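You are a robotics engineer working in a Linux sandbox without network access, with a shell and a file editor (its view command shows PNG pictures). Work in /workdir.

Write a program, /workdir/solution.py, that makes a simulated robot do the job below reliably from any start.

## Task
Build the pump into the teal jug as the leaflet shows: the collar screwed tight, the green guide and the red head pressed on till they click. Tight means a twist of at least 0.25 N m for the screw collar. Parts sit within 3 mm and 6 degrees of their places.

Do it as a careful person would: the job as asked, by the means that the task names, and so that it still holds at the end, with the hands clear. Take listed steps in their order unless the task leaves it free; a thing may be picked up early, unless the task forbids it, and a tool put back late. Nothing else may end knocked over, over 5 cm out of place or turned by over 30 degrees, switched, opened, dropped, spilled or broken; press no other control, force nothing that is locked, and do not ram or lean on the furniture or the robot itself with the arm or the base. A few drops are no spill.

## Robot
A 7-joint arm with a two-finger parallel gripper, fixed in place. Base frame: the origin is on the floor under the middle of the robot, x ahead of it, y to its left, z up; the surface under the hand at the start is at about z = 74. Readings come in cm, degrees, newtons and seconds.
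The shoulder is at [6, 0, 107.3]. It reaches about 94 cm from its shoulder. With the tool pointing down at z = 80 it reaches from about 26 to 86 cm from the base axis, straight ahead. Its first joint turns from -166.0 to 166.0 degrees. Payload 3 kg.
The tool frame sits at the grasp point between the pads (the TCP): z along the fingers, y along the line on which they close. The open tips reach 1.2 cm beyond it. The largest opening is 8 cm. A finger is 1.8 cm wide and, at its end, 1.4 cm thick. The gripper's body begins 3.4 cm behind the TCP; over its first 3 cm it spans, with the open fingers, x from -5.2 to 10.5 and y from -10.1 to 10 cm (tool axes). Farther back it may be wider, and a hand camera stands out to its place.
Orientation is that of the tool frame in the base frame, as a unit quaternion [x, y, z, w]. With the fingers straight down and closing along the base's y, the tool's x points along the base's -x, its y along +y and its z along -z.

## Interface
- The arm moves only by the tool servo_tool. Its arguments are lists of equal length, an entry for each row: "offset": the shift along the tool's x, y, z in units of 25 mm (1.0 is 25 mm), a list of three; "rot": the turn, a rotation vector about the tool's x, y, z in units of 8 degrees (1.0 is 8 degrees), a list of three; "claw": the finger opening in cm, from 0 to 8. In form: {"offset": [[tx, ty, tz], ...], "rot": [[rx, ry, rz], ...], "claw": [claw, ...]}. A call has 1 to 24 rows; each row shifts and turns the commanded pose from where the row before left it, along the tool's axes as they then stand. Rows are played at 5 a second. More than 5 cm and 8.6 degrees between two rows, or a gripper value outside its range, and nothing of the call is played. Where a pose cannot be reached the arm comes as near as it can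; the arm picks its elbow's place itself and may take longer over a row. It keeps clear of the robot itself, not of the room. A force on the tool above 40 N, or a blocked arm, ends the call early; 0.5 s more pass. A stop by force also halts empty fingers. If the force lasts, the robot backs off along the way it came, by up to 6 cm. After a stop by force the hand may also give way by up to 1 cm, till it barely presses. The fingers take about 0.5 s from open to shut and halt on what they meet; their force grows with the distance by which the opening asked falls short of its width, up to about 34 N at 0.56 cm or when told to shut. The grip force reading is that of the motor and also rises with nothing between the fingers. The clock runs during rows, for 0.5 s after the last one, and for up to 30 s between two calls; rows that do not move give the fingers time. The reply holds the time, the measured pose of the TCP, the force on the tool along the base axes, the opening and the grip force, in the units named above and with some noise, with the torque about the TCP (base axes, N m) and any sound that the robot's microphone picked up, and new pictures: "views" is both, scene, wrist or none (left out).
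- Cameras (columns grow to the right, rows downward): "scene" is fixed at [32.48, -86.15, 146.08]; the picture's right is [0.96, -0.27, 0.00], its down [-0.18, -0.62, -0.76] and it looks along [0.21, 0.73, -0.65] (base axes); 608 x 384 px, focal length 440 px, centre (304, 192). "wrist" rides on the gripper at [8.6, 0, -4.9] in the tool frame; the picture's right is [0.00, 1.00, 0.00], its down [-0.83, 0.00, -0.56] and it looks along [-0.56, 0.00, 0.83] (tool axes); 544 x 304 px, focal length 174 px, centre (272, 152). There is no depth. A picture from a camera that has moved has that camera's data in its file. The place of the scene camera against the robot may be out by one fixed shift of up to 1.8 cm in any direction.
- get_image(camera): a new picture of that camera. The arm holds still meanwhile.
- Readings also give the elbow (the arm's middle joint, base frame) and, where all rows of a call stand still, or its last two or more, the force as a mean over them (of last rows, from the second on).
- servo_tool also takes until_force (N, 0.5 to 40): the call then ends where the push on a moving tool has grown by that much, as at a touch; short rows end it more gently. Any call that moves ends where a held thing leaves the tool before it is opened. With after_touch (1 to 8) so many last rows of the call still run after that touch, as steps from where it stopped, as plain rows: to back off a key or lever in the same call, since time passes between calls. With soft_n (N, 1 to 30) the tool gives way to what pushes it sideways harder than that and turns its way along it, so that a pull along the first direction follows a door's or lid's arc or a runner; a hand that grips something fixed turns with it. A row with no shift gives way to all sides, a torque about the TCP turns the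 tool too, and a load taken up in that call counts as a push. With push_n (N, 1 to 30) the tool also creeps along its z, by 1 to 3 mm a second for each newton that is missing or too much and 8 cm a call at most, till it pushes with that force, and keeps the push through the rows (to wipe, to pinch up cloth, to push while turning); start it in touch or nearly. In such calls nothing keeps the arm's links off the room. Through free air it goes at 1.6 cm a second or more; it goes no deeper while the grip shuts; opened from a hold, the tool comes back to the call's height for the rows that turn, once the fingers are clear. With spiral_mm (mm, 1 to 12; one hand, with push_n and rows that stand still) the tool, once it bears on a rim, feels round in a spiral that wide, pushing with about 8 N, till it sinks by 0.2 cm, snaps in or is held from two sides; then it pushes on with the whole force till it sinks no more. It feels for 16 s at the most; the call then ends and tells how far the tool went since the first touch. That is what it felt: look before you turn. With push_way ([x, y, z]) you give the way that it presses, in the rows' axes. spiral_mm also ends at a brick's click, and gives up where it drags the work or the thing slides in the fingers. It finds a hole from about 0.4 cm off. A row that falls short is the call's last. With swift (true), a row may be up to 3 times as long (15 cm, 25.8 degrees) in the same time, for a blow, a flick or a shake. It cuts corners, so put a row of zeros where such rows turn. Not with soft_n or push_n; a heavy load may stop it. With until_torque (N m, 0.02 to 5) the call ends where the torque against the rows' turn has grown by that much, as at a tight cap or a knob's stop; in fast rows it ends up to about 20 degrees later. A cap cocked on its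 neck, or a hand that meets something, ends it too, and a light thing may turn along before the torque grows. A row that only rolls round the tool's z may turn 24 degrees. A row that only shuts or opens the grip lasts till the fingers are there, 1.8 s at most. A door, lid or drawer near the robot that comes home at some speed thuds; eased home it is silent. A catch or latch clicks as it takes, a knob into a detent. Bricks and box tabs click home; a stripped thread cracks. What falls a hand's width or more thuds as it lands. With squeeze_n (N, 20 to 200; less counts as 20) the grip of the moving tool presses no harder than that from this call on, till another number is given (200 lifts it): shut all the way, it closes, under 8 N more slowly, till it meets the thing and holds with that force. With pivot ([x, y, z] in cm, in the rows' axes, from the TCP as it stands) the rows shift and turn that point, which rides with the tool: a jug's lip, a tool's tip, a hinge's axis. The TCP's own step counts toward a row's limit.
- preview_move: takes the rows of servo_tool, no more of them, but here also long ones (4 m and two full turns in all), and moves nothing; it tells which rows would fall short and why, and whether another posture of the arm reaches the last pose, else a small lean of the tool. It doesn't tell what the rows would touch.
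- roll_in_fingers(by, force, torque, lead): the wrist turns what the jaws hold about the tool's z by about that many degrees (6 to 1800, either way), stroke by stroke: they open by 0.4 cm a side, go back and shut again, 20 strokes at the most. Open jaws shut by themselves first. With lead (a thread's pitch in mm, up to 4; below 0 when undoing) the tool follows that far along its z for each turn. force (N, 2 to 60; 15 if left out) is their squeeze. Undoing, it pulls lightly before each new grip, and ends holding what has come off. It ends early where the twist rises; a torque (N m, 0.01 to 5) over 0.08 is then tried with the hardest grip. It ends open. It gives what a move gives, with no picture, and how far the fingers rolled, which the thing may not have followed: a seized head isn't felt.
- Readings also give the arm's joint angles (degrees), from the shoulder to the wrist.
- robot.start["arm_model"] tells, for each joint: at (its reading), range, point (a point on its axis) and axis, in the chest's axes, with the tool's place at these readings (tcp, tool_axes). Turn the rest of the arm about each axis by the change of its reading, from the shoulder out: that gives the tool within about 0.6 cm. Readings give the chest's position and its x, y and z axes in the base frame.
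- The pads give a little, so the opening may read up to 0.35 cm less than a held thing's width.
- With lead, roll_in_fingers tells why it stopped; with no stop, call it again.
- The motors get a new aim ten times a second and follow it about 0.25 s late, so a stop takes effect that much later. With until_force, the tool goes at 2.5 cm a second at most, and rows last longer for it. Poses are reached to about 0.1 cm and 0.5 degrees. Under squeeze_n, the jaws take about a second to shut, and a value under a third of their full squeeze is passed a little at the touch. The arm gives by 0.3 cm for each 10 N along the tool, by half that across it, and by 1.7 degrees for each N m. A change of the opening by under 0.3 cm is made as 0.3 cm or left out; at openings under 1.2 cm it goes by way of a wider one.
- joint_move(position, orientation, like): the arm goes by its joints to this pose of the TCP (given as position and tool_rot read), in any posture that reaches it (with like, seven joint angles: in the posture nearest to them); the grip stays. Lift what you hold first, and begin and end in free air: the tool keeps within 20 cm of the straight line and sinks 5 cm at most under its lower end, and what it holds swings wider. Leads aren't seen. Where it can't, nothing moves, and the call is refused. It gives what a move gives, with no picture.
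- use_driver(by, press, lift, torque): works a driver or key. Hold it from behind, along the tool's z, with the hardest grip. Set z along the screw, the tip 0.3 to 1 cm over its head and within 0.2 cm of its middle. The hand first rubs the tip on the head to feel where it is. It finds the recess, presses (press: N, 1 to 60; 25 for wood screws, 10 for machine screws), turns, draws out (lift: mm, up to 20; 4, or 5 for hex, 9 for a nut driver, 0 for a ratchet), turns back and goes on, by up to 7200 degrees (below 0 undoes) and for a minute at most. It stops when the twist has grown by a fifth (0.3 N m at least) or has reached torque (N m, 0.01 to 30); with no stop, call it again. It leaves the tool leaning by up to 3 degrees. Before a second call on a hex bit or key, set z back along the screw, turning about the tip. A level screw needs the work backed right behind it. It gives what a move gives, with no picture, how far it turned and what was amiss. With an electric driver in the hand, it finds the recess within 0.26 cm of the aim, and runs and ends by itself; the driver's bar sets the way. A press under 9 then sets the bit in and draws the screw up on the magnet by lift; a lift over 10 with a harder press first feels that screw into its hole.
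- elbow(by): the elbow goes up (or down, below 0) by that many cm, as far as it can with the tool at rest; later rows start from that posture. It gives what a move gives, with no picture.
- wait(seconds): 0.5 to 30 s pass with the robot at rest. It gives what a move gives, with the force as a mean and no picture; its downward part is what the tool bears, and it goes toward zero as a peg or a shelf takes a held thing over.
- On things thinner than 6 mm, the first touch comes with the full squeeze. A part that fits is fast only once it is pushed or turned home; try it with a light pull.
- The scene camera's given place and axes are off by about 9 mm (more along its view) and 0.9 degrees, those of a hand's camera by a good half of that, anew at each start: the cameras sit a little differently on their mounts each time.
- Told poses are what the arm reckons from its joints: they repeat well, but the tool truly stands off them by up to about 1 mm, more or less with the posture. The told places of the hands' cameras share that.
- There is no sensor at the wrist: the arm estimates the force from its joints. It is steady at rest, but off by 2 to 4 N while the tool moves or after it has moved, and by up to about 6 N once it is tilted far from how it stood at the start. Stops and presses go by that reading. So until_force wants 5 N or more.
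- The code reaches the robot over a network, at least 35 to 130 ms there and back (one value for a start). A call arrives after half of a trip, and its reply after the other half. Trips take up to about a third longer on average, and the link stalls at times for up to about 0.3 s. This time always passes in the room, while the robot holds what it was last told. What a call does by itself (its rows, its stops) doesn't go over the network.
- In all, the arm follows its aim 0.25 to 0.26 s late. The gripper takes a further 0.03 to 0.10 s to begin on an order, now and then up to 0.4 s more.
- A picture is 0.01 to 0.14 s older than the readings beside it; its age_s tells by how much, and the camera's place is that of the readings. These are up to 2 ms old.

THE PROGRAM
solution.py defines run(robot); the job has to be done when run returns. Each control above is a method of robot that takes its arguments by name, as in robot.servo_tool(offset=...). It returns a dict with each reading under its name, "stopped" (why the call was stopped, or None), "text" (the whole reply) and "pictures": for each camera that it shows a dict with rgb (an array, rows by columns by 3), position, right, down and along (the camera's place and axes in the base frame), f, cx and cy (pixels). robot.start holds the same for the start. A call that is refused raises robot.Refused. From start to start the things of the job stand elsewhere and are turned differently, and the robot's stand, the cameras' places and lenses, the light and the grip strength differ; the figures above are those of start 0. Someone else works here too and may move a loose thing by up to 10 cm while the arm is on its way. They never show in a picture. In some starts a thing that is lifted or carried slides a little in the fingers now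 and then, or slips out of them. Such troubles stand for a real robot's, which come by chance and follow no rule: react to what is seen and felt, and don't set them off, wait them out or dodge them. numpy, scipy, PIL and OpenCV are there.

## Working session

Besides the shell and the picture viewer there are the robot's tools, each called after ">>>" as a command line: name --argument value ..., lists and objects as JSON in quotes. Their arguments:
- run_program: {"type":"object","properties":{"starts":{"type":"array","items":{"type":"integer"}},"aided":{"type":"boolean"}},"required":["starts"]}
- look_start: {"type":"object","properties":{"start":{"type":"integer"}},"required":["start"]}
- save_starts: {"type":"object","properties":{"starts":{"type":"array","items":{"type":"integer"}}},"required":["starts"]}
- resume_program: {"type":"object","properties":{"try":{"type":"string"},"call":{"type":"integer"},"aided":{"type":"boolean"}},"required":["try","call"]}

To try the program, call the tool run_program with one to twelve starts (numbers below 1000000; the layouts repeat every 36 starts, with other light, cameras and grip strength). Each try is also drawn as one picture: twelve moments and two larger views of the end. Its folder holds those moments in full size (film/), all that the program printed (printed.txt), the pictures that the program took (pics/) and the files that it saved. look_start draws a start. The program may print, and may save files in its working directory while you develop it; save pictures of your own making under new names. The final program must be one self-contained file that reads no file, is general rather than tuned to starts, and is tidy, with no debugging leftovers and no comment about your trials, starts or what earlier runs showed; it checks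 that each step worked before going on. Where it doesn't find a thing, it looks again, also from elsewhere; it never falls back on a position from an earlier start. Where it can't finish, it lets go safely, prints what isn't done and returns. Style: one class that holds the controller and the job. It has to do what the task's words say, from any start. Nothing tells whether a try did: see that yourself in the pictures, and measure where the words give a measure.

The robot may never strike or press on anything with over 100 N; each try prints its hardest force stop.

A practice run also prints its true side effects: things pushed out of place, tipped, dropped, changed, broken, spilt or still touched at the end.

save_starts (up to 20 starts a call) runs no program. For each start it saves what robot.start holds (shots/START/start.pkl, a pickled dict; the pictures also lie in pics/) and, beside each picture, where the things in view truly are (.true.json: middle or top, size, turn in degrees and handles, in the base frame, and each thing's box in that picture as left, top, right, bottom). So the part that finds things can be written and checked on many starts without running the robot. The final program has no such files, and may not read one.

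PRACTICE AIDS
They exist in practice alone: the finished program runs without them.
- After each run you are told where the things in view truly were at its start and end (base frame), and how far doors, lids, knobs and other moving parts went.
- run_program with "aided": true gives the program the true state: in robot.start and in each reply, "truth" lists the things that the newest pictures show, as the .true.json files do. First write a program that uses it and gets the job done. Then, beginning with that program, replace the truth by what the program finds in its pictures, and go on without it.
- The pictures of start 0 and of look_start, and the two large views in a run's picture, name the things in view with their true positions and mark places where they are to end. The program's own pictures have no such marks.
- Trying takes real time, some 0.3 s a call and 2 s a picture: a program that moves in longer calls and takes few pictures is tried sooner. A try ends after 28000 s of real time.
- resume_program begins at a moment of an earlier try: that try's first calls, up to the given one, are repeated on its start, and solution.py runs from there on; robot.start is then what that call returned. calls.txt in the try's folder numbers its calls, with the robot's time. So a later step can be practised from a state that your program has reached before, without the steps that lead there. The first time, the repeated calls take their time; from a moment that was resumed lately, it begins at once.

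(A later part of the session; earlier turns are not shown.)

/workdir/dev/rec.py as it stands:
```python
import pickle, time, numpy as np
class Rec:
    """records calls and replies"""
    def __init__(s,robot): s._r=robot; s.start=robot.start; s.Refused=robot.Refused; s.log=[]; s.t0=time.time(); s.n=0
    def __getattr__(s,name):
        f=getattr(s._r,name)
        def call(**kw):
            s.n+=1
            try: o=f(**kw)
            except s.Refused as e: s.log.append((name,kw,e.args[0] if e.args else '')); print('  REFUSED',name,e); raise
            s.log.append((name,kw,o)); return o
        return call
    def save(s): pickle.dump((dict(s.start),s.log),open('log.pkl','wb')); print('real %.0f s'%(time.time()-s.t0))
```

>>> run_program --starts '[6,11,13,14,15,16,17,18,19,20,21,22]' --aided true

```text
start 6: the program ran to its end; ended at 35 s after 28 calls; force stops 0; side effects: none; picture: runs/010_start6/film.png
truly, at the start (base frame, cm): neck seal middle [43.0, 53.7, 74.7], turned 85.0 degrees; pump barrel middle [53.2, 46.6, 75.3], turned 104.0 degrees; valve ball middle [55.6, 59.3, 74.6], turned 64.0 degrees; pump spring middle [72.3, 55.1, 76.0], turned 73.0 degrees; pump piston middle [73.7, 41.6, 77.5], turned 61.0 degrees; dose ring middle [73.8, 30.1, 74.6], turned -139.0 degrees; screw collar middle [57.3, 20.7, 75.0], turned 59.0 degrees; stem guide middle [71.3, 21.4, 74.8], turned 128.0 degrees; pump head middle [68.5, 14.9, 75.2], turned 1.0 degrees; teal quart jug middle [61.8, 35.0, 81.0], turned -90.0 degrees
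truly, at the end (base frame, cm): neck seal middle [43.0, 53.7, 74.7], turned 85.0 degrees; pump barrel middle [53.2, 46.6, 75.3], turned 104.0 degrees; valve ball middle [55.6, 59.3, 74.6], turned 64.0 degrees; pump spring middle [72.3, 55.1, 76.0], turned 73.0 degrees; pump piston middle [73.7, 41.6, 77.5], turned 61.0 degrees; dose ring middle [73.8, 30.1, 74.6], turned -139.0 degrees; screw collar middle [57.3, 20.7, 75.0], turned 59.0 degrees; stem guide middle [71.3, 21.4, 74.8], turned 128.0 degrees; pump head middle [68.5, 14.9, 75.2], turned 1.0 degrees; teal quart jug middle [61.8, 35.0, 81.0], turned -90.0 degrees; pump leaflet middle [88.8, 26.9, 87.3], turned -85.0 degrees
real 25 s

start 11: the program ran to its end; ended at 33 s after 28 calls; force stops 0; side effects: none; picture: runs/010_start11/film.png
truly, at the start (base frame, cm): neck seal middle [63.9, 22.1, 74.7], turned -123.0 degrees; pump barrel middle [74.5, 45.6, 75.3], turned 98.0 degrees; pump spring middle [82.7, 6.4, 76.0], turned 129.0 degrees; pump piston middle [77.3, 32.2, 77.5], turned -139.0 degrees; dose ring middle [55.0, 7.3, 74.6], turned 19.0 degrees; screw collar middle [44.2, -15.7, 75.0], turned -143.0 degrees; stem guide middle [79.6, -10.3, 74.8], turned 15.0 degrees; pump head middle [68.3, -14.9, 75.2], turned 54.0 degrees; teal quart jug middle [66.8, 5.0, 81.0], turned -90.0 degrees
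truly, at the end (base frame, cm): neck seal middle [63.9, 22.1, 74.7], turned -123.0 degrees; pump barrel middle [74.5, 45.6, 75.3], turned 98.0 degrees; valve ball middle [51.2, 1.5, 74.6], turned 4.0 degrees; pump spring middle [82.7, 6.4, 76.0], turned 129.0 degrees; dose ring middle [55.0, 7.3, 74.6], turned 19.0 degrees; screw collar middle [44.2, -15.7, 75.0], turned -143.0 degrees; stem guide middle [79.6, -10.3, 74.8], turned 15.0 degrees; pump head middle [68.3, -14.9, 75.2], turned 54.0 degrees; teal quart jug middle [66.8, 5.0, 81.0], turned -90.0 degrees; pump leaflet middle [97.4, -3.6, 87.3], turned -96.0 degrees
real 22 s

start 13: the program ran to its end; ended at 38 s after 28 calls; force stops 0; side effects: none; picture: runs/010_start13/film.png
truly, at the start (base frame, cm): neck seal middle [12.6, 51.9, 74.7], turned -83.0 degrees; pump barrel middle [32.1, 72.3, 75.3], turned -68.0 degrees; valve ball middle [49.6, 51.0, 74.6], turned -132.0 degrees; pump spring middle [18.5, 63.5, 76.0], turned 39.0 degrees; pump piston middle [23.5, 64.7, 77.5], turned -102.0 degrees; dose ring middle [50.5, 59.2, 74.6], turned 174.0 degrees; screw collar middle [36.1, 33.5, 75.0], turned 177.0 degrees; stem guide middle [37.4, 43.1, 74.8], turned -152.0 degrees; pump head middle [21.2, 43.5, 75.2], turned 176.0 degrees
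truly, at the end (base frame, cm): neck seal middle [12.6, 51.9, 74.7], turned -83.0 degrees; pump barrel middle [32.1, 72.3, 75.3], turned -68.0 degrees; valve ball middle [49.6, 51.0, 74.6], turned -132.0 degrees; pump spring middle [18.5, 63.5, 76.0], turned 39.0 degrees; pump piston middle [23.5, 64.7, 77.5], turned -102.0 degrees; dose ring middle [50.5, 59.2, 74.6], turned 174.0 degrees; screw collar middle [36.1, 33.5, 75.0], turned 177.0 degrees; stem guide middle [37.4, 43.1, 74.8], turned -152.0 degrees; pump head middle [21.2, 43.5, 75.2], turned 176.0 degrees; teal quart jug middle [36.6, 57.8, 81.0], turned -45.0 degrees; pump leaflet middle [62.8, 73.1, 87.3], turned -49.0 degrees
real 24 s

start 14: the program ran to its end; ended at 32 s after 28 calls; force stops 0; side effects: none; picture: runs/010_start14/film.png
truly, at the start (base frame, cm): neck seal middle [38.6, 41.7, 74.7], turned 29.0 degrees; pump barrel middle [55.8, 62.0, 75.3], turned -54.0 degrees; pump spring middle [36.3, 51.8, 76.0], turned 109.0 degrees; pump piston middle [43.5, 74.7, 77.5], turned 165.0 degrees; dose ring middle [70.4, 37.5, 74.6], turned -19.0 degrees; screw collar middle [51.8, 39.9, 75.0], turned 123.0 degrees; stem guide middle [74.5, 29.8, 74.8], turned 28.0 degrees; pump head middle [59.8, 18.0, 75.2], turned -88.0 degrees; teal quart jug middle [61.4, 47.2, 81.0], turned -45.0 degrees
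truly, at the end (base frame, cm): neck seal middle [38.6, 41.7, 74.7], turned 29.0 degrees; pump barrel middle [55.8, 62.0, 75.3], turned -54.0 degrees; valve ball middle [69.4, 43.5, 75.2], turned -75.0 degrees; pump spring middle [36.3, 51.8, 76.0], turned 109.0 degrees; dose ring middle [70.4, 37.5, 74.6], turned -19.0 degrees; screw collar middle [51.8, 39.9, 75.0], turned 123.0 degrees; stem guide middle [74.5, 29.8, 74.8], turned 28.0 degrees; pump head middle [59.8, 18.0, 75.2], turned -88.0 degrees; teal quart jug middle [61.4, 47.2, 81.0], turned -45.0 degrees; pump leaflet middle [73.4, 72.4, 87.3], turned -46.0 degrees
real 22 s

start 15: the program ran to its end; ended at 36 s after 28 calls; force stops 0; side effects: none; picture: runs/010_start15/film.png
truly, at the start (base frame, cm): neck seal middle [21.3, 55.5, 74.7], turned 16.0 degrees; pump barrel middle [28.1, 47.5, 75.3], turned 19.0 degrees; valve ball middle [45.3, 49.7, 74.6], turned 167.0 degrees; pump spring middle [19.8, 73.2, 76.0], turned 89.0 degrees; pump piston middle [36.2, 71.7, 77.5], turned 176.0 degrees; dose ring middle [53.5, 32.3, 74.6], turned 119.0 degrees; screw collar middle [54.0, 50.3, 75.0], turned 109.0 degrees; stem guide middle [45.0, 44.7, 74.8], turned 43.0 degrees; pump head middle [52.3, 61.5, 75.2], turned 67.0 degrees; teal quart jug middle [36.6, 57.8, 81.0], turned -45.0 degrees
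truly, at the end (base frame, cm): neck seal middle [21.3, 55.5, 74.7], turned 16.0 degrees; pump barrel middle [28.1, 47.5, 75.3], turned 19.0 degrees; valve ball middle [45.3, 49.7, 74.6], turned 167.0 degrees; pump spring middle [19.8, 73.2, 76.0], turned 89.0 degrees; pump piston middle [36.2, 71.7, 77.5], turned 176.0 degrees; dose ring middle [53.5, 32.3, 74.6], turned 119.0 degrees; screw collar middle [54.0, 50.3, 75.0], turned 109.0 degrees; stem guide middle [45.0, 44.7, 74.8], turned 43.0 degrees; pump head middle [52.3, 61.5, 75.2], turned 67.0 degrees; teal quart jug middle [36.6, 57.8, 81.0], turned -45.0 degrees; pump leaflet middle [60.3, 77.4, 87.3], turned -44.0 degrees
real 23 s

start 16: the program ran to its end; ended at 37 s after 28 calls; force stops 0; side effects: none; picture: runs/010_start16/film.png
truly, at the start (base frame, cm): neck seal middle [55.0, 46.3, 74.7], turned -157.0 degrees; pump barrel middle [40.0, 67.9, 75.5], turned 162.0 degrees; valve ball middle [39.3, 38.7, 74.6], turned -10.0 degrees; pump spring middle [29.6, 60.8, 76.0], turned 73.0 degrees; pump piston middle [21.8, 69.2, 77.5], turned -88.0 degrees; dose ring middle [43.8, 32.6, 74.6], turned -179.0 degrees; screw collar middle [50.3, 23.5, 75.0], turned 137.0 degrees; stem guide middle [57.7, 52.8, 74.8], turned 120.0 degrees; pump head middle [68.1, 42.4, 75.2], turned 83.0 degrees
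truly, at the end (base frame, cm): neck seal middle [55.0, 46.3, 74.7], turned -157.0 degrees; pump barrel middle [40.0, 67.9, 75.5], turned 162.0 degrees; valve ball middle [39.3, 38.7, 74.6], turned -10.0 degrees; pump spring middle [29.6, 60.8, 76.0], turned 73.0 degrees; pump piston middle [21.8, 69.2, 77.5], turned -88.0 degrees; dose ring middle [43.8, 32.6, 74.6], turned -179.0 degrees; screw collar middle [50.3, 23.5, 75.0], turned 137.0 degrees; stem guide middle [57.7, 52.8, 74.8], turned 120.0 degrees; pump head middle [68.1, 42.4, 75.2], turned 83.0 degrees; teal quart jug middle [40.2, 54.3, 81.0], turned -45.0 degrees; pump leaflet middle [55.2, 81.6, 87.3], turned -46.0 degrees
real 24 s

start 17: the program ran to its end; ended at 36 s after 28 calls; force stops 0; side effects: none; picture: runs/010_start17/film.png
truly, at the start (base frame, cm): neck seal middle [88.8, 27.0, 74.7], turned -113.0 degrees; pump barrel middle [74.2, 13.7, 75.3], turned 85.0 degrees; pump spring middle [55.5, 13.2, 76.0], turned -31.0 degrees; pump piston middle [75.5, 26.4, 77.5], turned -14.0 degrees; dose ring middle [62.2, -0.3, 74.6], turned -127.0 degrees; screw collar middle [61.6, 13.1, 75.0], turned 119.0 degrees; stem guide middle [80.2, -20.7, 74.8], turned 75.0 degrees; pump head middle [72.2, -18.6, 75.2], turned 0.0 degrees
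truly, at the end (base frame, cm): neck seal middle [88.8, 27.0, 74.7], turned -113.0 degrees; pump barrel middle [74.2, 13.7, 75.3], turned 85.0 degrees; pump spring middle [55.5, 13.2, 76.0], turned -31.0 degrees; pump piston middle [75.5, 26.4, 77.5], turned -14.0 degrees; dose ring middle [62.2, -0.3, 74.6], turned -127.0 degrees; screw collar middle [61.6, 13.1, 75.0], turned 119.0 degrees; stem guide middle [80.2, -20.7, 74.8], turned 75.0 degrees; pump head middle [72.2, -18.6, 75.2], turned 0.0 degrees; teal quart jug middle [76.8, 0.0, 81.0], turned -90.0 degrees; pump leaflet middle [105.7, 4.3, 87.3], turned -97.0 degrees
real 23 s

start 18: the program ran to its end; ended at 33 s after 28 calls; force stops 0; side effects: none; picture: runs/010_start18/film.png
truly, at the start (base frame, cm): neck seal middle [19.5, 70.8, 74.7], turned -157.0 degrees; pump barrel middle [39.0, 79.4, 75.4], turned 12.0 degrees; pump spring middle [16.4, 81.2, 76.0], turned 87.0 degrees; pump piston middle [5.9, 70.7, 77.5], turned 55.0 degrees; dose ring middle [43.0, 42.3, 74.6], turned 40.0 degrees; screw collar middle [55.6, 40.4, 75.0], turned -24.0 degrees; stem guide middle [68.8, 28.9, 74.8], turned 12.0 degrees; pump head middle [76.3, 40.8, 75.2], turned 94.0 degrees
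truly, at the end (base frame, cm): neck seal middle [19.5, 70.8, 74.7], turned -157.0 degrees; pump barrel middle [39.0, 79.4, 75.4], turned 12.0 degrees; valve ball middle [32.3, 57.4, 74.6], turned 59.0 degrees; pump spring middle [16.4, 81.2, 76.0], turned 87.0 degrees; pump piston middle [5.9, 70.7, 77.5], turned 55.0 degrees; dose ring middle [43.0, 42.3, 74.6], turned 40.0 degrees; screw collar middle [55.6, 40.4, 75.0], turned -24.0 degrees; stem guide middle [68.8, 28.9, 74.8], turned 12.0 degrees; pump head middle [76.3, 40.8, 75.2], turned 94.0 degrees; teal quart jug middle [47.2, 54.3, 81.0], turned -45.0 degrees; pump leaflet middle [69.9, 71.8, 87.3], turned -51.0 degrees
real 22 s

start 19: the program ran to its end; ended at 36 s after 28 calls; force stops 0; side effects: none; picture: runs/010_start19/film.png
truly, at the start (base frame, cm): neck seal middle [53.5, 10.9, 74.7], turned 168.0 degrees; pump barrel middle [45.2, 26.2, 75.3], turned -89.0 degrees; valve ball middle [76.5, 33.0, 74.6], turned 83.0 degrees; pump spring middle [57.3, 34.3, 76.0], turned 50.0 degrees; pump piston middle [59.9, 12.8, 77.5], turned 104.0 degrees; dose ring middle [77.1, -6.2, 74.6], turned -10.0 degrees; screw collar middle [49.7, -17.7, 75.0], turned -163.0 degrees; stem guide middle [51.3, -7.2, 74.8], turned -158.0 degrees; pump head middle [69.1, -12.2, 75.2], turned 105.0 degrees; teal quart jug middle [66.8, 0.0, 81.0], turned -90.0 degrees
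truly, at the end (base frame, cm): neck seal middle [53.5, 10.9, 74.7], turned 168.0 degrees; pump barrel middle [45.2, 26.2, 75.3], turned -89.0 degrees; valve ball middle [76.5, 33.0, 74.6], turned 83.0 degrees; pump spring middle [57.3, 34.3, 76.0], turned 50.0 degrees; pump piston middle [59.9, 12.8, 77.5], turned 104.0 degrees; dose ring middle [77.1, -6.2, 74.6], turned -10.0 degrees; screw collar middle [49.7, -17.7, 75.0], turned -163.0 degrees; stem guide middle [51.3, -7.2, 74.8], turned -158.0 degrees; pump head middle [69.1, -12.2, 75.2], turned 105.0 degrees; teal quart jug middle [66.8, 0.0, 81.0], turned -90.0 degrees; pump leaflet middle [91.5, 2.6, 87.3], turned -85.0 degrees
real 24 s

start 20: the program ran to its end; ended at 36 s after 28 calls; force stops 0; side effects: none; picture: runs/010_start20/film.png
truly, at the start (base frame, cm): neck seal middle [82.9, 2.6, 74.7], turned -180.0 degrees; pump barrel middle [79.5, 21.6, 75.3], turned -92.0 degrees; valve ball middle [60.0, 35.0, 74.6], turned -62.0 degrees; pump spring middle [66.1, 40.1, 76.0], turned -110.0 degrees; pump piston middle [73.3, 26.9, 77.5], turned 26.0 degrees; dose ring middle [53.0, 14.2, 74.6], turned 60.0 degrees; screw collar middle [45.7, 0.9, 75.0], turned -2.0 degrees; stem guide middle [61.1, -1.1, 74.8], turned 99.0 degrees; pump head middle [67.1, -11.1, 75.2], turned 97.0 degrees
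truly, at the end (base frame, cm): neck seal middle [82.9, 2.6, 74.7], turned -180.0 degrees; pump barrel middle [79.5, 21.6, 75.3], turned -92.0 degrees; valve ball middle [60.0, 35.0, 74.6], turned -62.0 degrees; pump spring middle [66.1, 40.1, 76.0], turned -110.0 degrees; pump piston middle [73.3, 26.9, 77.5], turned 26.0 degrees; dose ring middle [53.0, 14.2, 74.6], turned 60.0 degrees; screw collar middle [45.7, 0.9, 75.0], turned -2.0 degrees; stem guide middle [61.1, -1.1, 74.8], turned 99.0 degrees; pump head middle [67.1, -11.1, 75.2], turned 97.0 degrees; teal quart jug middle [71.8, 10.0, 81.0], turned -90.0 degrees; pump leaflet middle [102.8, 11.4, 87.3], turned -95.0 degrees
real 23 s

start 21: the program ran to its end; ended at 36 s after 28 calls; force stops 0; side effects: none; picture: runs/010_start21/film.png
truly, at the start (base frame, cm): neck seal middle [54.6, 52.2, 74.7], turned -117.0 degrees; pump barrel middle [53.6, 34.9, 75.3], turned -84.0 degrees; pump spring middle [78.3, 10.5, 76.0], turned -57.0 degrees; pump piston middle [81.1, 37.1, 77.5], turned -22.0 degrees; dose ring middle [76.4, 3.3, 74.6], turned 155.0 degrees; screw collar middle [50.9, 9.7, 75.0], turned 138.0 degrees; stem guide middle [57.5, -5.1, 74.8], turned 136.0 degrees; pump head middle [78.3, -6.0, 75.2], turned -159.0 degrees
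truly, at the end (base frame, cm): neck seal middle [54.6, 52.2, 74.7], turned -117.0 degrees; pump barrel middle [53.6, 34.9, 75.3], turned -84.0 degrees; valve ball middle [69.3, 5.8, 74.6], turned 88.0 degrees; pump spring middle [78.3, 10.5, 76.0], turned -57.0 degrees; pump piston middle [81.1, 37.1, 77.5], turned -22.0 degrees; dose ring middle [76.4, 3.3, 74.6], turned 155.0 degrees; screw collar middle [50.9, 9.7, 75.0], turned 138.0 degrees; stem guide middle [57.5, -5.1, 74.8], turned 136.0 degrees; pump head middle [78.3, -6.0, 75.2], turned -159.0 degrees; teal quart jug middle [66.8, 15.0, 81.0], turned -90.0 degrees; pump leaflet middle [96.4, 22.0, 87.3], turned -88.0 degrees
real 24 s

start 22: the program ran to its end; ended at 31 s after 28 calls; force stops 0; side effects: none; picture: runs/010_start22/film.png
truly, at the start (base frame, cm): neck seal middle [42.9, 53.7, 74.7], turned -64.0 degrees; pump barrel middle [28.9, 68.9, 75.3], turned 123.0 degrees; valve ball middle [30.3, 55.2, 74.6], turned 88.0 degrees; pump spring middle [49.8, 47.5, 76.0], turned 40.0 degrees; pump piston middle [21.8, 52.6, 77.5], turned 17.0 degrees; dose ring middle [62.6, 66.2, 74.6], turned 14.0 degrees; screw collar middle [54.3, 33.1, 75.0], turned -140.0 degrees; stem guide middle [73.5, 54.1, 74.8], turned 64.0 degrees; pump head middle [80.2, 28.7, 75.2], turned 25.0 degrees
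truly, at the end (base frame, cm): neck seal middle [42.9, 53.7, 74.7], turned -64.0 degrees; pump barrel middle [28.9, 68.9, 75.3], turned 123.0 degrees; valve ball middle [30.3, 55.2, 74.6], turned 88.0 degrees; pump spring middle [49.8, 47.5, 76.0], turned 40.0 degrees; pump piston middle [21.8, 52.6, 77.5], turned 17.0 degrees; dose ring middle [62.6, 66.2, 74.6], turned 14.0 degrees; screw collar middle [54.3, 33.1, 75.0], turned -140.0 degrees; stem guide middle [73.5, 54.1, 74.8], turned 64.0 degrees; pump head middle [80.2, 28.7, 75.2], turned 25.0 degrees; teal quart jug middle [57.9, 50.8, 81.0], turned -45.0 degrees; pump leaflet middle [83.0, 69.4, 87.3], turned -52.0 degrees
real 21 s
```

```bash
cd /workdir && ls -la . src dev runs | head -100 && cat src/a_head.py
```

```text
.:
total 36
drwxr-xr-x  8 agent agent 4096 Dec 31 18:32 .
drwxr-xr-x 22 root  root  4096 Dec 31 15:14 ..
drwxr-xr-x  3 agent agent 4096 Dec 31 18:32 dev
drwxr-xr-x  2 agent agent 4096 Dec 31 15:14 pics
drwxr-xr-x 32 agent agent 4096 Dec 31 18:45 runs
drwxr-xr-x 38 agent agent 4096 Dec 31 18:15 shots
-rw-r--r--  1 agent agent  934 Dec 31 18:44 solution.py
drwxr-xr-x  2 agent agent 4096 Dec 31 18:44 src
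drwxr-xr-x  3 agent agent 4096 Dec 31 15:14 start0

dev:
total 6296
drwxr-xr-x 3 agent agent    4096 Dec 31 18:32 .
drwxr-xr-x 8 agent agent    4096 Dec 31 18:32 ..
drwxr-xr-x 2 agent agent    4096 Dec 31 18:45 __pycache__
-rw-r--r-- 1 agent agent    2125 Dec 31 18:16 base.py
-rw-r--r-- 1 agent agent    2736 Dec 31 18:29 bench.py
-rw-r--r-- 1 agent agent    2138 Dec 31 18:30 bench0.pkl
-rw-r--r-- 1 agent agent    1175 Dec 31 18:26 fx.py
-rw-r--r-- 1 agent agent    1304 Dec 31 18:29 fx2.py
-rw-r--r-- 1 agent agent    4461 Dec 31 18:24 g1.py
-rw-r--r-- 1 agent agent    3715 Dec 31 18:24 geo.py
-rw-r--r-- 1 agent agent     905 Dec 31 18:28 hd.py
-rw-r--r-- 1 agent agent     723 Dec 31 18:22 kin.py
-rw-r--r-- 1 agent agent 1960694 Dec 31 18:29 m.png
-rw-r--r-- 1 agent agent 2691210 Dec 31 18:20 m1.png
-rw-r--r-- 1 agent agent 1699797 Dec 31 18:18 m2.png
-rw-r--r-- 1 agent agent   16678 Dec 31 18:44 pump.py
-rw-r--r-- 1 agent agent     630 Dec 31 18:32 rec.py
-rw-r--r-- 1 agent agent     715 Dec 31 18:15 tab.py
-rw-r--r-- 1 agent agent    1076 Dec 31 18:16 tab2.py
-rw-r--r-- 1 agent agent    1353 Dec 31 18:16 u.py

runs:
total 128
drwxr-xr-x 32 agent agent 4096 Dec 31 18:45 .
drwxr-xr-x  8 agent agent 4096 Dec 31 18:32 ..
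drwxr-xr-x  3 agent agent 4096 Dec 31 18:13 002_start1
drwxr-xr-x  4 agent agent 4096 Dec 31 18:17 004_start10
drwxr-xr-x  4 agent agent 4096 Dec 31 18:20 005_start10
drwxr-xr-x  4 agent agent 4096 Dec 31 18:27 006_start10
drwxr-xr-x  4 agent agent 4096 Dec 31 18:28 007_start0
drwxr-xr-x  4 agent agent 4096 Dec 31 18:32 008_start3
drwxr-xr-x  4 agent agent 4096 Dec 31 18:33 009_start0
drwxr-xr-x  4 agent agent 4096 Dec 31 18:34 009_start1
drwxr-xr-x  4 agent agent 4096 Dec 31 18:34 009_start10
drwxr-xr-x  4 agent agent 4096 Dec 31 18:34 009_start11
drwxr-xr-x  4 agent agent 4096 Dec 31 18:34 009_start12
drwxr-xr-x  4 agent agent 4096 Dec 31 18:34 009_start2
drwxr-xr-x  4 agent agent 4096 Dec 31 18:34 009_start4
drwxr-xr-x  4 agent agent 4096 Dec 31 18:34 009_start5
drwxr-xr-x  4 agent agent 4096 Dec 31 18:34 009_start6
drwxr-xr-x  4 agent agent 4096 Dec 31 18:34 009_start7
drwxr-xr-x  4 agent agent 4096 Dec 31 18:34 009_start8
drwxr-xr-x  4 agent agent 4096 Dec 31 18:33 009_start9
drwxr-xr-x  4 agent agent 4096 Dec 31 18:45 010_start11
drwxr-xr-x  4 agent agent 4096 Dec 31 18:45 010_start13
drwxr-xr-x  4 agent agent 4096 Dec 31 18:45 010_start14
drwxr-xr-x  4 agent agent 4096 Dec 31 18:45 010_start15
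drwxr-xr-x  4 agent agent 4096 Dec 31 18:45 010_start16
drwxr-xr-x  4 agent agent 4096 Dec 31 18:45 010_start17
drwxr-xr-x  4 agent agent 4096 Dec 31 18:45 010_start18
drwxr-xr-x  4 agent agent 4096 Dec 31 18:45 010_start19
drwxr-xr-x  4 agent agent 4096 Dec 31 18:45 010_start20
drwxr-xr-x  4 agent agent 4096 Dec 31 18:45 010_start21
drwxr-xr-x  4 agent agent 4096 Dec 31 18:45 010_start22
drwxr-xr-x  4 agent agent 4096 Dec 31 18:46 010_start6

src:
total 32
drwxr-xr-x 2 agent agent  4096 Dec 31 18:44 .
drwxr-xr-x 8 agent agent  4096 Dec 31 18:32 ..
-rw-r--r-- 1 agent agent  4152 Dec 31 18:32 a_head.py
-rw-r--r-- 1 agent agent 10606 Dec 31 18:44 c_arm.py
-rw-r--r-- 1 agent agent  1920 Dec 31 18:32 d_survey0.py
"""Builds the paint pump into the teal jug, in the order that the leaflet shows.

Lengths are in cm, angles in degrees and forces in N.  A pose is a pair
(position, axes).  The bench frame has its origin on the table under the jug's
neck, x towards the leaflet and y to the left.
"""
from types import SimpleNamespace

import cv2
import numpy as np
from scipy.optimize import minimize
from scipy.spatial.transform import Rotation

UP = np.array([0.0, 0.0, 1.0])
EYE = np.eye(3)
TABLE_Z = 74.0
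CAMERA_IN_TOOL = np.array([8.6, 0.0, -4.9])

# Fixtures as boxes in the bench frame: x from, x to, y from, y to, height.
PLATES = [(-7, 7, -8.5, 8.5, 0.6), (3, 9, 15.5, 30.5, 0.6)]
BLOCKS = [(-6.2, 6.2, -3.4, 3.4, 3.0), (-3.4, 3.4, -6.2, 6.2, 3.0),
          (3.8, 8.2, 24.3, 30, 7.8), (5.3, 6.7, 17.2, 18.6, 2.4)]
SCREWS = [(x, y) for x in (-5.9, 5.9) for y in (-7.4, 7.4)] + [(3.9, 16.4), (8.1, 16.4)]
JUG_HALF, JUG_CORNER, JUG_SHOULDER, NECK_TOP = 5.0, 2.0, 11.6, 13.4
LEAFLET_FOOT, LEAFLET_SIDES, LEAFLET_TOP = 17.5, (-19.2, 23.2), (30.3, 27.2)
WALL_X = 37.0


def unit(v):
    return v / np.linalg.norm(v, axis=-1, keepdims=True)


def grid(*axes):
    return np.stack(np.meshgrid(*axes, indexing="ij"), -1).reshape(-1, len(axes)).astype(float)


def wrap(angle):
    return (angle + 180) % 360 - 180


def turn(axis, angle):
    """Rotation matrix (or matrices) about an axis."""
    return Rotation.from_rotvec(np.multiply.outer(angle, axis), degrees=True).as_matrix()


def turn_between(a, b):
    """Rotation vector that carries the axes a onto the axes b."""
    return Rotation.from_matrix(b @ np.swapaxes(a, -1, -2)).as_rotvec(degrees=True)


def heading_of(v):
    return np.degrees(np.arctan2(v[..., 1], v[..., 0]))


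def tool_axes(heading, pitch=0.0, roll=0.0):
    """Fingers down, the camera looking along `heading`; `pitch` swings the fingers that way."""
    return turn(UP, heading) @ turn(-EYE[1], pitch) @ turn(EYE[0], roll) @ np.diag([-1.0, 1, -1])


def box_distance(offsets, half):
    """Signed distance of points from a box with the given half sizes."""
    d = np.abs(offsets) - half
    return np.linalg.norm(np.maximum(d, 0), axis=-1) + np.minimum(d.max(-1), 0)


def project(camera, points):
    """Pixel (column, row) and depth of points."""
    q = (points - camera.position) @ camera.axes
    return q[..., :2] / np.maximum(q[..., 2:], 0.1) * camera.f + camera.centre, q[..., 2]


def cast(camera, pixel, z):
    """Point at height z that a pixel shows."""
    ray = camera.axes @ np.append((pixel - camera.centre) / camera.f, 1)
    return camera.position + ray * (z - camera.position[2]) / ray[2]


def sample(image, pixels):
    """Bilinear values of an image at pixels of any array shape."""
    flat = pixels.reshape(-1, 2).astype(np.float32)
    rows = np.resize(flat, (len(flat) // 1000 + 1, 1000, 2))
    values = cv2.remap(image, rows, None, cv2.INTER_LINEAR, borderMode=cv2.BORDER_REPLICATE)
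    return values.reshape((-1,) + image.shape[2:])[:len(flat)].reshape(pixels.shape[:-1] + image.shape[2:])


def finger_balls(opening):
    """The two fingers as balls (x, y, z, radius) in the tool frame."""
    balls = [(x, y, z, 0.2) for x in (-0.7, 0, 0.7) for y in (0.2, 1.2) for z in (1.0, 0.3, -0.4)]
    balls += [(x, y, z, 0.5) for x in (-0.55, 0.55) for y, z in ((1.4, -1.2), (2.0, -2.1), (2.1, -3), (1.5, -2.8))]
    balls = np.array(balls) + [0, opening / 2, 0, 0]
    return np.vstack([balls, balls * [1, -1, 1, 1]])


def hand_balls():
    """The gripper's body, the camera and the last link as balls in the tool frame."""
    span = np.linspace(-9.2, 9.2, 17)
    return np.vstack([
        grid([-1.1, 1.1], span, [-4.3], [0.9]), grid([-1.4, 1.4], span[::2], [-5.8], [1.0]),
        grid([-1.5, 1.5], np.linspace(-8.7, 8.7, 9), [-7.6, -9.6], [1.5]),
        grid([-4.7, -3.5], [-1.2, 0, 1.2], [-4.8, -6.2, -7.7], [0.6]),
        grid([9.15], [-0.6, 0.6], [-6.4], [1.7]), [(4, 0, -8.8, 0.9), (5.4, 0, -8.2, 0.9), (6.8, 0, -7.7, 0.9)],
        grid([-1.6, 1.6], [-7], [-12.6], [2.1]), [(0, 6, -12, 1.8), (0, 8.5, -11.5, 1.8)],
        grid([0], [0], [-14.5, -17.5, -21, -24.5], [4.9])])


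HAND = hand_balls()
```

```bash
cd /workdir && cat src/c_arm.py src/d_survey0.py solution.py
```

```text
class PumpBuilder:
    """Controller and job."""

    def __init__(self, robot):
        self.robot = robot
        self.model = {key: np.array(value, float) for key, value in robot.start["arm_model"].items()}
        self.chest = np.array(robot.start["chest position"])
        self.shoulder = self.chest + self.model["point"][0]
        self.read(robot.start)
        self.aim = self.pose
        self.claw = 8.0
        self.mount = np.zeros(6)
        self.bench = None
        self.parts = {}
        self.stack = []
        self.held = None

    # ---------------------------------------------------------------- arm model

    def chain(self, joints):
        """Tool positions, tool axes, joint points and joint axes for rows of joint angles."""
        m = self.model
        axes, shift = np.tile(EYE, (len(joints), 1, 1)), np.tile(self.chest, (len(joints), 1))
        points, directions = [], []
        for i in range(7):
            points.append(axes @ m["point"][i] + shift)
            directions.append(axes @ m["axis"][i])
            axes = axes @ turn(unit(m["axis"][i]), joints[:, i] - m["at"][i])
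            shift = points[-1] - axes @ m["point"][i]
        return axes @ m["tcp"] + shift, axes @ m["tool_axes"].T, np.stack(points, 1), np.stack(directions, 1)

    def solve(self, positions, axes, seeds=None):
        """Elbow-up joint angles for tool poses, and which of the poses they reach."""
        low, high = self.model["range"].T + [[6], [-6]]
        low[3] = 33
        if seeds is None:
            bearing = heading_of(positions - self.shoulder)
            lean = np.degrees(np.arcsin((axes[:, :, 2] * turn(UP, bearing)[:, :, 0]).sum(1).clip(-1, 1)))
            seeds = np.tile([0.0, 35, 0, 95, 0, 50, 0], (len(positions), 1))
            seeds[:, 0], seeds[:, 5] = bearing, 50 - lean
            seeds[:, 6] = wrap(bearing + 135 - heading_of(axes[:, :, 1])) - 45
        joints = np.clip(seeds, low, high)
        for step in range(30):
            at, now, points, directions = self.chain(joints)
            error = np.hstack([(positions - at) / 30, np.radians(turn_between(now, axes))])
            jacobian = np.concatenate([np.cross(directions, at[:, None] - points) / 30, directions], 2)
            free = ((joints > low) & (joints < high)) | (step % 5 == 0)
            jacobian *= free[..., None]
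            ease = -np.radians(joints) * [0, 0, 0.3, 0, 0.1, 0, 0] * free * (step < 22)
            error -= np.einsum("nj,njk->nk", ease, jacobian)
            normal = np.swapaxes(jacobian, 1, 2) @ jacobian + 1e-3 * np.eye(6)
            change = ease + (jacobian @ np.linalg.solve(normal, error[..., None]))[..., 0]
            change *= np.minimum(1, 0.4 / (np.abs(change).max(1, keepdims=True) + 1e-9))
            joints = np.clip(joints + np.degrees(change), low, high)
        at, now = self.chain(joints)[:2]
        missed = np.linalg.norm(at - positions, axis=1) + np.linalg.norm(turn_between(now, axes), axis=1) / 4
        return joints, (missed < 0.08) & (np.abs(joints[:, 2]) < 50) & (np.abs(joints[:, 4]) < 100)

    # ---------------------------------------------------------------- free space

    def to_bench(self, points):
        return (points - self.bench[0]) @ self.bench[1]

    def from_bench(self, points):
        return np.asarray(points, float) @ self.bench[1].T + self.bench[0]

    def fixture_distance(self, points):
        """Distance of points from the jug with its pump, the holders, the leaflet and the wall."""
        p = self.to_bench(points)
        x, y, z = np.moveaxis(p, -1, 0)
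        boxes = [box_distance(p - [(x0 + x1) / 2, (y0 + y1) / 2, 0], [(x1 - x0) / 2, (y1 - y0) / 2, top])
                 for x0, x1, y0, y1, top in PLATES + BLOCKS]
        jug = box_distance(p, np.array([JUG_HALF, JUG_HALF, JUG_SHOULDER]) - JUG_CORNER) - JUG_CORNER
        tiers = [box_distance(np.stack([np.hypot(x, y), z], -1), tier) for tier in [(2.0, NECK_TOP)] + self.stack]
        slope = unit(np.array([LEAFLET_TOP[1], LEAFLET_TOP[0] - LEAFLET_FOOT]))
        leaflet = np.max([(LEAFLET_FOOT - x) * slope[0] + z * slope[1], z - LEAFLET_TOP[1],
                          LEAFLET_SIDES[0] - y, y - LEAFLET_SIDES[1]], 0)
        return np.min(boxes + tiers + [jug, leaflet, WALL_X - x], 0)

    def distance(self, points, skip=None):
        """Distance of points from the fixtures and from the loose parts."""
        nearest = self.fixture_distance(points)
        for name, pose in self.parts.items():
            if name != skip:
                nearest = np.minimum(nearest, part_distance(name, pose, points))
        return nearest

    def clearance(self, balls, positions, axes, skip=None):
        """Least gap between balls that ride on the tool and all but the table, for each pose."""
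        centres = positions[:, None] + balls[:, :3] @ np.swapaxes(axes, 1, 2)
        return (self.distance(centres, skip) - balls[:, 3]).min(1)

    def height(self, balls, positions, axes):
        """Least height over the table of balls that ride on the tool, for each pose."""
        return (axes[:, 2] @ balls[:, :3].T - balls[:, 3]).min(1) + positions[:, 2] - self.bench[0][2]

    def arm_clearance(self, joints):
        """Least gap between the forearm or wrist and the things on the table."""
        points, directions = self.chain(joints)[2:]
        elbow, wrist, across = points[:, 3], points[:, 5], directions[:, 5]
        centres = [wrist + (elbow - wrist) * t for t in (0, 0.5, 0.75, 1)]
        centres += [wrist + (elbow - wrist) * t + across * side for t in (0, 0.25) for side in (-7, 7)]
        centres = np.stack(centres, 1)
        gaps = np.minimum(self.distance(centres), centres[..., 2] - TABLE_Z)
        return (gaps - [6.2, 6.5, 6.5, 7, 6, 6, 5, 5]).min(1)

    def tool_balls(self):
        """The hand as it is now, with what it holds."""
        balls = [HAND, finger_balls(self.opening)]
        if self.held:
            balls.append(part_balls(self.held.name, self.held.pose))
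        return np.vstack(balls)

    def first_reachable(self, positions, axes, costs):
        """Index and joint angles of the cheapest pose that the arm can take without touching anything."""
        order = np.argsort(costs)[:np.isfinite(costs).sum()]
        for start in range(0, len(order), 120):
            batch = order[start:start + 120]
            joints, reached = self.solve(positions[batch], axes[batch])
            good = np.flatnonzero(reached & (self.arm_clearance(joints) > 0.5))
            if len(good):
                return batch[good[0]], joints[good[0]]
        return None, None

    # ---------------------------------------------------------------- motion

    def read(self, reply):
        self.reply = reply
        self.pose = (np.array(reply["position"], float), Rotation.from_quat(reply["tool_rot"]).as_matrix())
        self.joints = np.array(reply["joint angles"], float)
        self.opening = reply["opening"]
        return reply

    def move(self, position=None, axes=None, claw=None, step=3.5, rest=0, **options):
        """Straight move of the tool in rows of `step`; tells whether it ran to its end."""
        position = self.aim[0] if position is None else np.array(position, float)
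        axes = self.aim[1] if axes is None else axes
        self.claw = self.claw if claw is None else float(np.clip(claw, 0, 8))
        shift, spin = position - self.aim[0], turn_between(self.aim[1], axes)
        count = int(max(1, np.ceil(np.linalg.norm(shift) / step), np.ceil(np.linalg.norm(spin) / 8)))
        frames = turn(spin, np.arange(count) / count) @ self.aim[1]
        offsets = (shift / count / 2.5 @ frames).tolist() + [[0, 0, 0]] * rest
        turns = (spin / count / 8 @ frames).tolist() + [[0, 0, 0]] * rest
        for first in range(0, len(offsets), 24):
            rows = slice(first, first + 24)
            self.read(self.robot.servo_tool(offset=offsets[rows], rot=turns[rows], views="none",
                                            claw=[self.claw] * len(offsets[rows]), **options))
            if self.reply["stopped"]:
                break
        arrived = not self.reply["stopped"] and np.linalg.norm(self.pose[0] - position) < 0.35
        self.aim = (position, axes) if arrived else self.pose
        return arrived

    def swing(self, goal):
        """Joint move to the given angles, split up where the arm refuses it in one."""
        for pieces in (1, 3, 8):
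            try:
                for joints in np.linspace(self.joints, goal, pieces + 1)[1:]:
                    position, axes = (value[0] for value in self.chain(joints[None])[:2])
                    self.read(self.robot.joint_move(position=position.tolist(), like=joints.tolist(),
                                                    orientation=Rotation.from_matrix(axes).as_quat().tolist()))
                    self.aim = self.pose
                return
            except self.robot.Refused:
                continue
        raise RuntimeError("the arm refuses to move")

    def way_is_free(self, start, goal):
        """Whether the joint move between two postures keeps well away from everything."""
        joints = np.linspace(start, goal, int(np.abs(goal - start).max() / 3) + 6)
        positions, axes = self.chain(joints)[:2]
        balls = self.tool_balls()
        gaps = np.min([self.clearance(balls, positions, axes), self.height(balls, positions, axes),
                       self.arm_clearance(joints) + 1], 0)
        return gaps.min() > 2.0

    def above(self, pose, z, seed):
        """Position and posture at height z over a pose, drawn in where the reach requires it."""
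        inward = unit((self.shoulder - pose[0]) * [1, 1, 0])
        positions = np.append(pose[0][:2], max(z, pose[0][2])) + np.outer([0, 1, 2, 4, 7, -2, -4, -7], inward)
        count = len(positions)
        joints, reached = self.solve(positions, np.tile(pose[1], (count, 1, 1)), np.tile(seed, (count, 1)))
        return positions[reached.argmax()], joints[reached.argmax()]

    def travel(self, pose, joints):
        """Brings the tool to a pose: straight up, over everything by the joints, and straight down."""
        for z in (0, 84, 90, 96, 102, 108, 114):
            (leave, start), (_, goal) = self.above(self.pose, z, self.joints), self.above(pose, z, joints)
            if self.way_is_free(start, goal):
                break
        if np.linalg.norm(leave - self.pose[0]) > 0.2:
            self.move(leave)
        self.swing(goal)
        if np.linalg.norm(pose[0] - self.pose[0]) > 0.2:
            return self.move(*pose)
        return True

    # ---------------------------------------------------------------- cameras

    def picture(self, data):
        """A picture with the camera's told place and the tool's pose."""
        axes = np.stack([data["right"], data["down"], data["along"]], 1)
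        return SimpleNamespace(rgb=np.asarray(data["rgb"], np.float32), position=np.array(data["position"], float),
                               axes=Rotation.from_matrix(axes).as_matrix(), f=data["f"],
                               centre=np.array([data["cx"], data["cy"]]) - 0.5, tool=self.pose, opening=self.opening)

    def snap(self, camera="wrist"):
        reply = self.robot.get_image(camera=camera)
        if "position" in reply:
            self.read(reply)
        return self.picture(reply["pictures"][camera])

    def view(self, target, distance, heading, slant=0.0):
        """Takes a picture of a point from about that distance, heading and slant; None if there is no way to."""
        options = grid(heading + np.arange(-165, 181, 15), np.arange(-20, 56, 8), [distance, distance + 5])
        axes = tool_axes(options[:, 0], options[:, 1] - 26)
        rays = axes @ unit(np.array([-0.44, 0, 0.9]))
        positions = target - rays * options[:, 2:] - axes @ CAMERA_IN_TOOL
        balls = self.tool_balls()
        gaps = np.minimum(self.clearance(balls, positions, axes), self.height(balls, positions, axes))
        sight = target - rays[:, None] * np.arange(1.5, distance, 1.0)[:, None]
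        free = (gaps > 2.2) & (self.fixture_distance(sight).min(1) > 0.3)
        costs = np.abs(options[:, 0] - heading) / 2 + np.abs(options[:, 1] - slant) + 4 * (options[:, 2] - distance)
        index, joints = self.first_reachable(positions, axes, np.where(free, costs, np.inf))
        if index is None:
            return None
        self.travel((positions[index], axes[index]), joints)
        self.move(rest=1)
        return self.snap()
import sys
sys.path.insert(0,'/workdir/dev')
from pump import *
from rec import Rec
import bench
np.set_printoptions(precision=2,suppress=True)
def run(robot):
    r=Rec(robot); b=PumpBuilder(r)
    try:
        x=bench.find(robot.start['pictures']['scene'])[0][1]; h=np.degrees(x[2])
        b.bench=(np.array([x[0],x[1],74.]),turn(UP,h))
        p=b.view(b.from_bench([-5,8,12]),24,h+0,20)
        d=r.log[-1][2]['pictures']['wrist']; s,x=bench.find(d)[0]; h=np.degrees(x[2])
        b.bench=(np.array([x[0],x[1],74.]),turn(UP,h))
        for (u,v),hd in (((-16,-25),0),((-14,0),0),((-16,28),0),((0,36),90),((12,20),180),((12,0),180),((6,-24),180),((0,-12),90)):
            p=b.view(b.from_bench([u,v,1]),25,h+hd,5)
            0 and print((u,v),hd,b.to_bench(b.pose[0]),'%.0f'%wrap(heading_of(b.pose[1][:,1])-90-h),'%.0f'%np.degrees(np.arccos(-b.pose[1][2,2])),b.joints,b.reply['t'])
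        b.snap('scene')
    finally: r.save()
```

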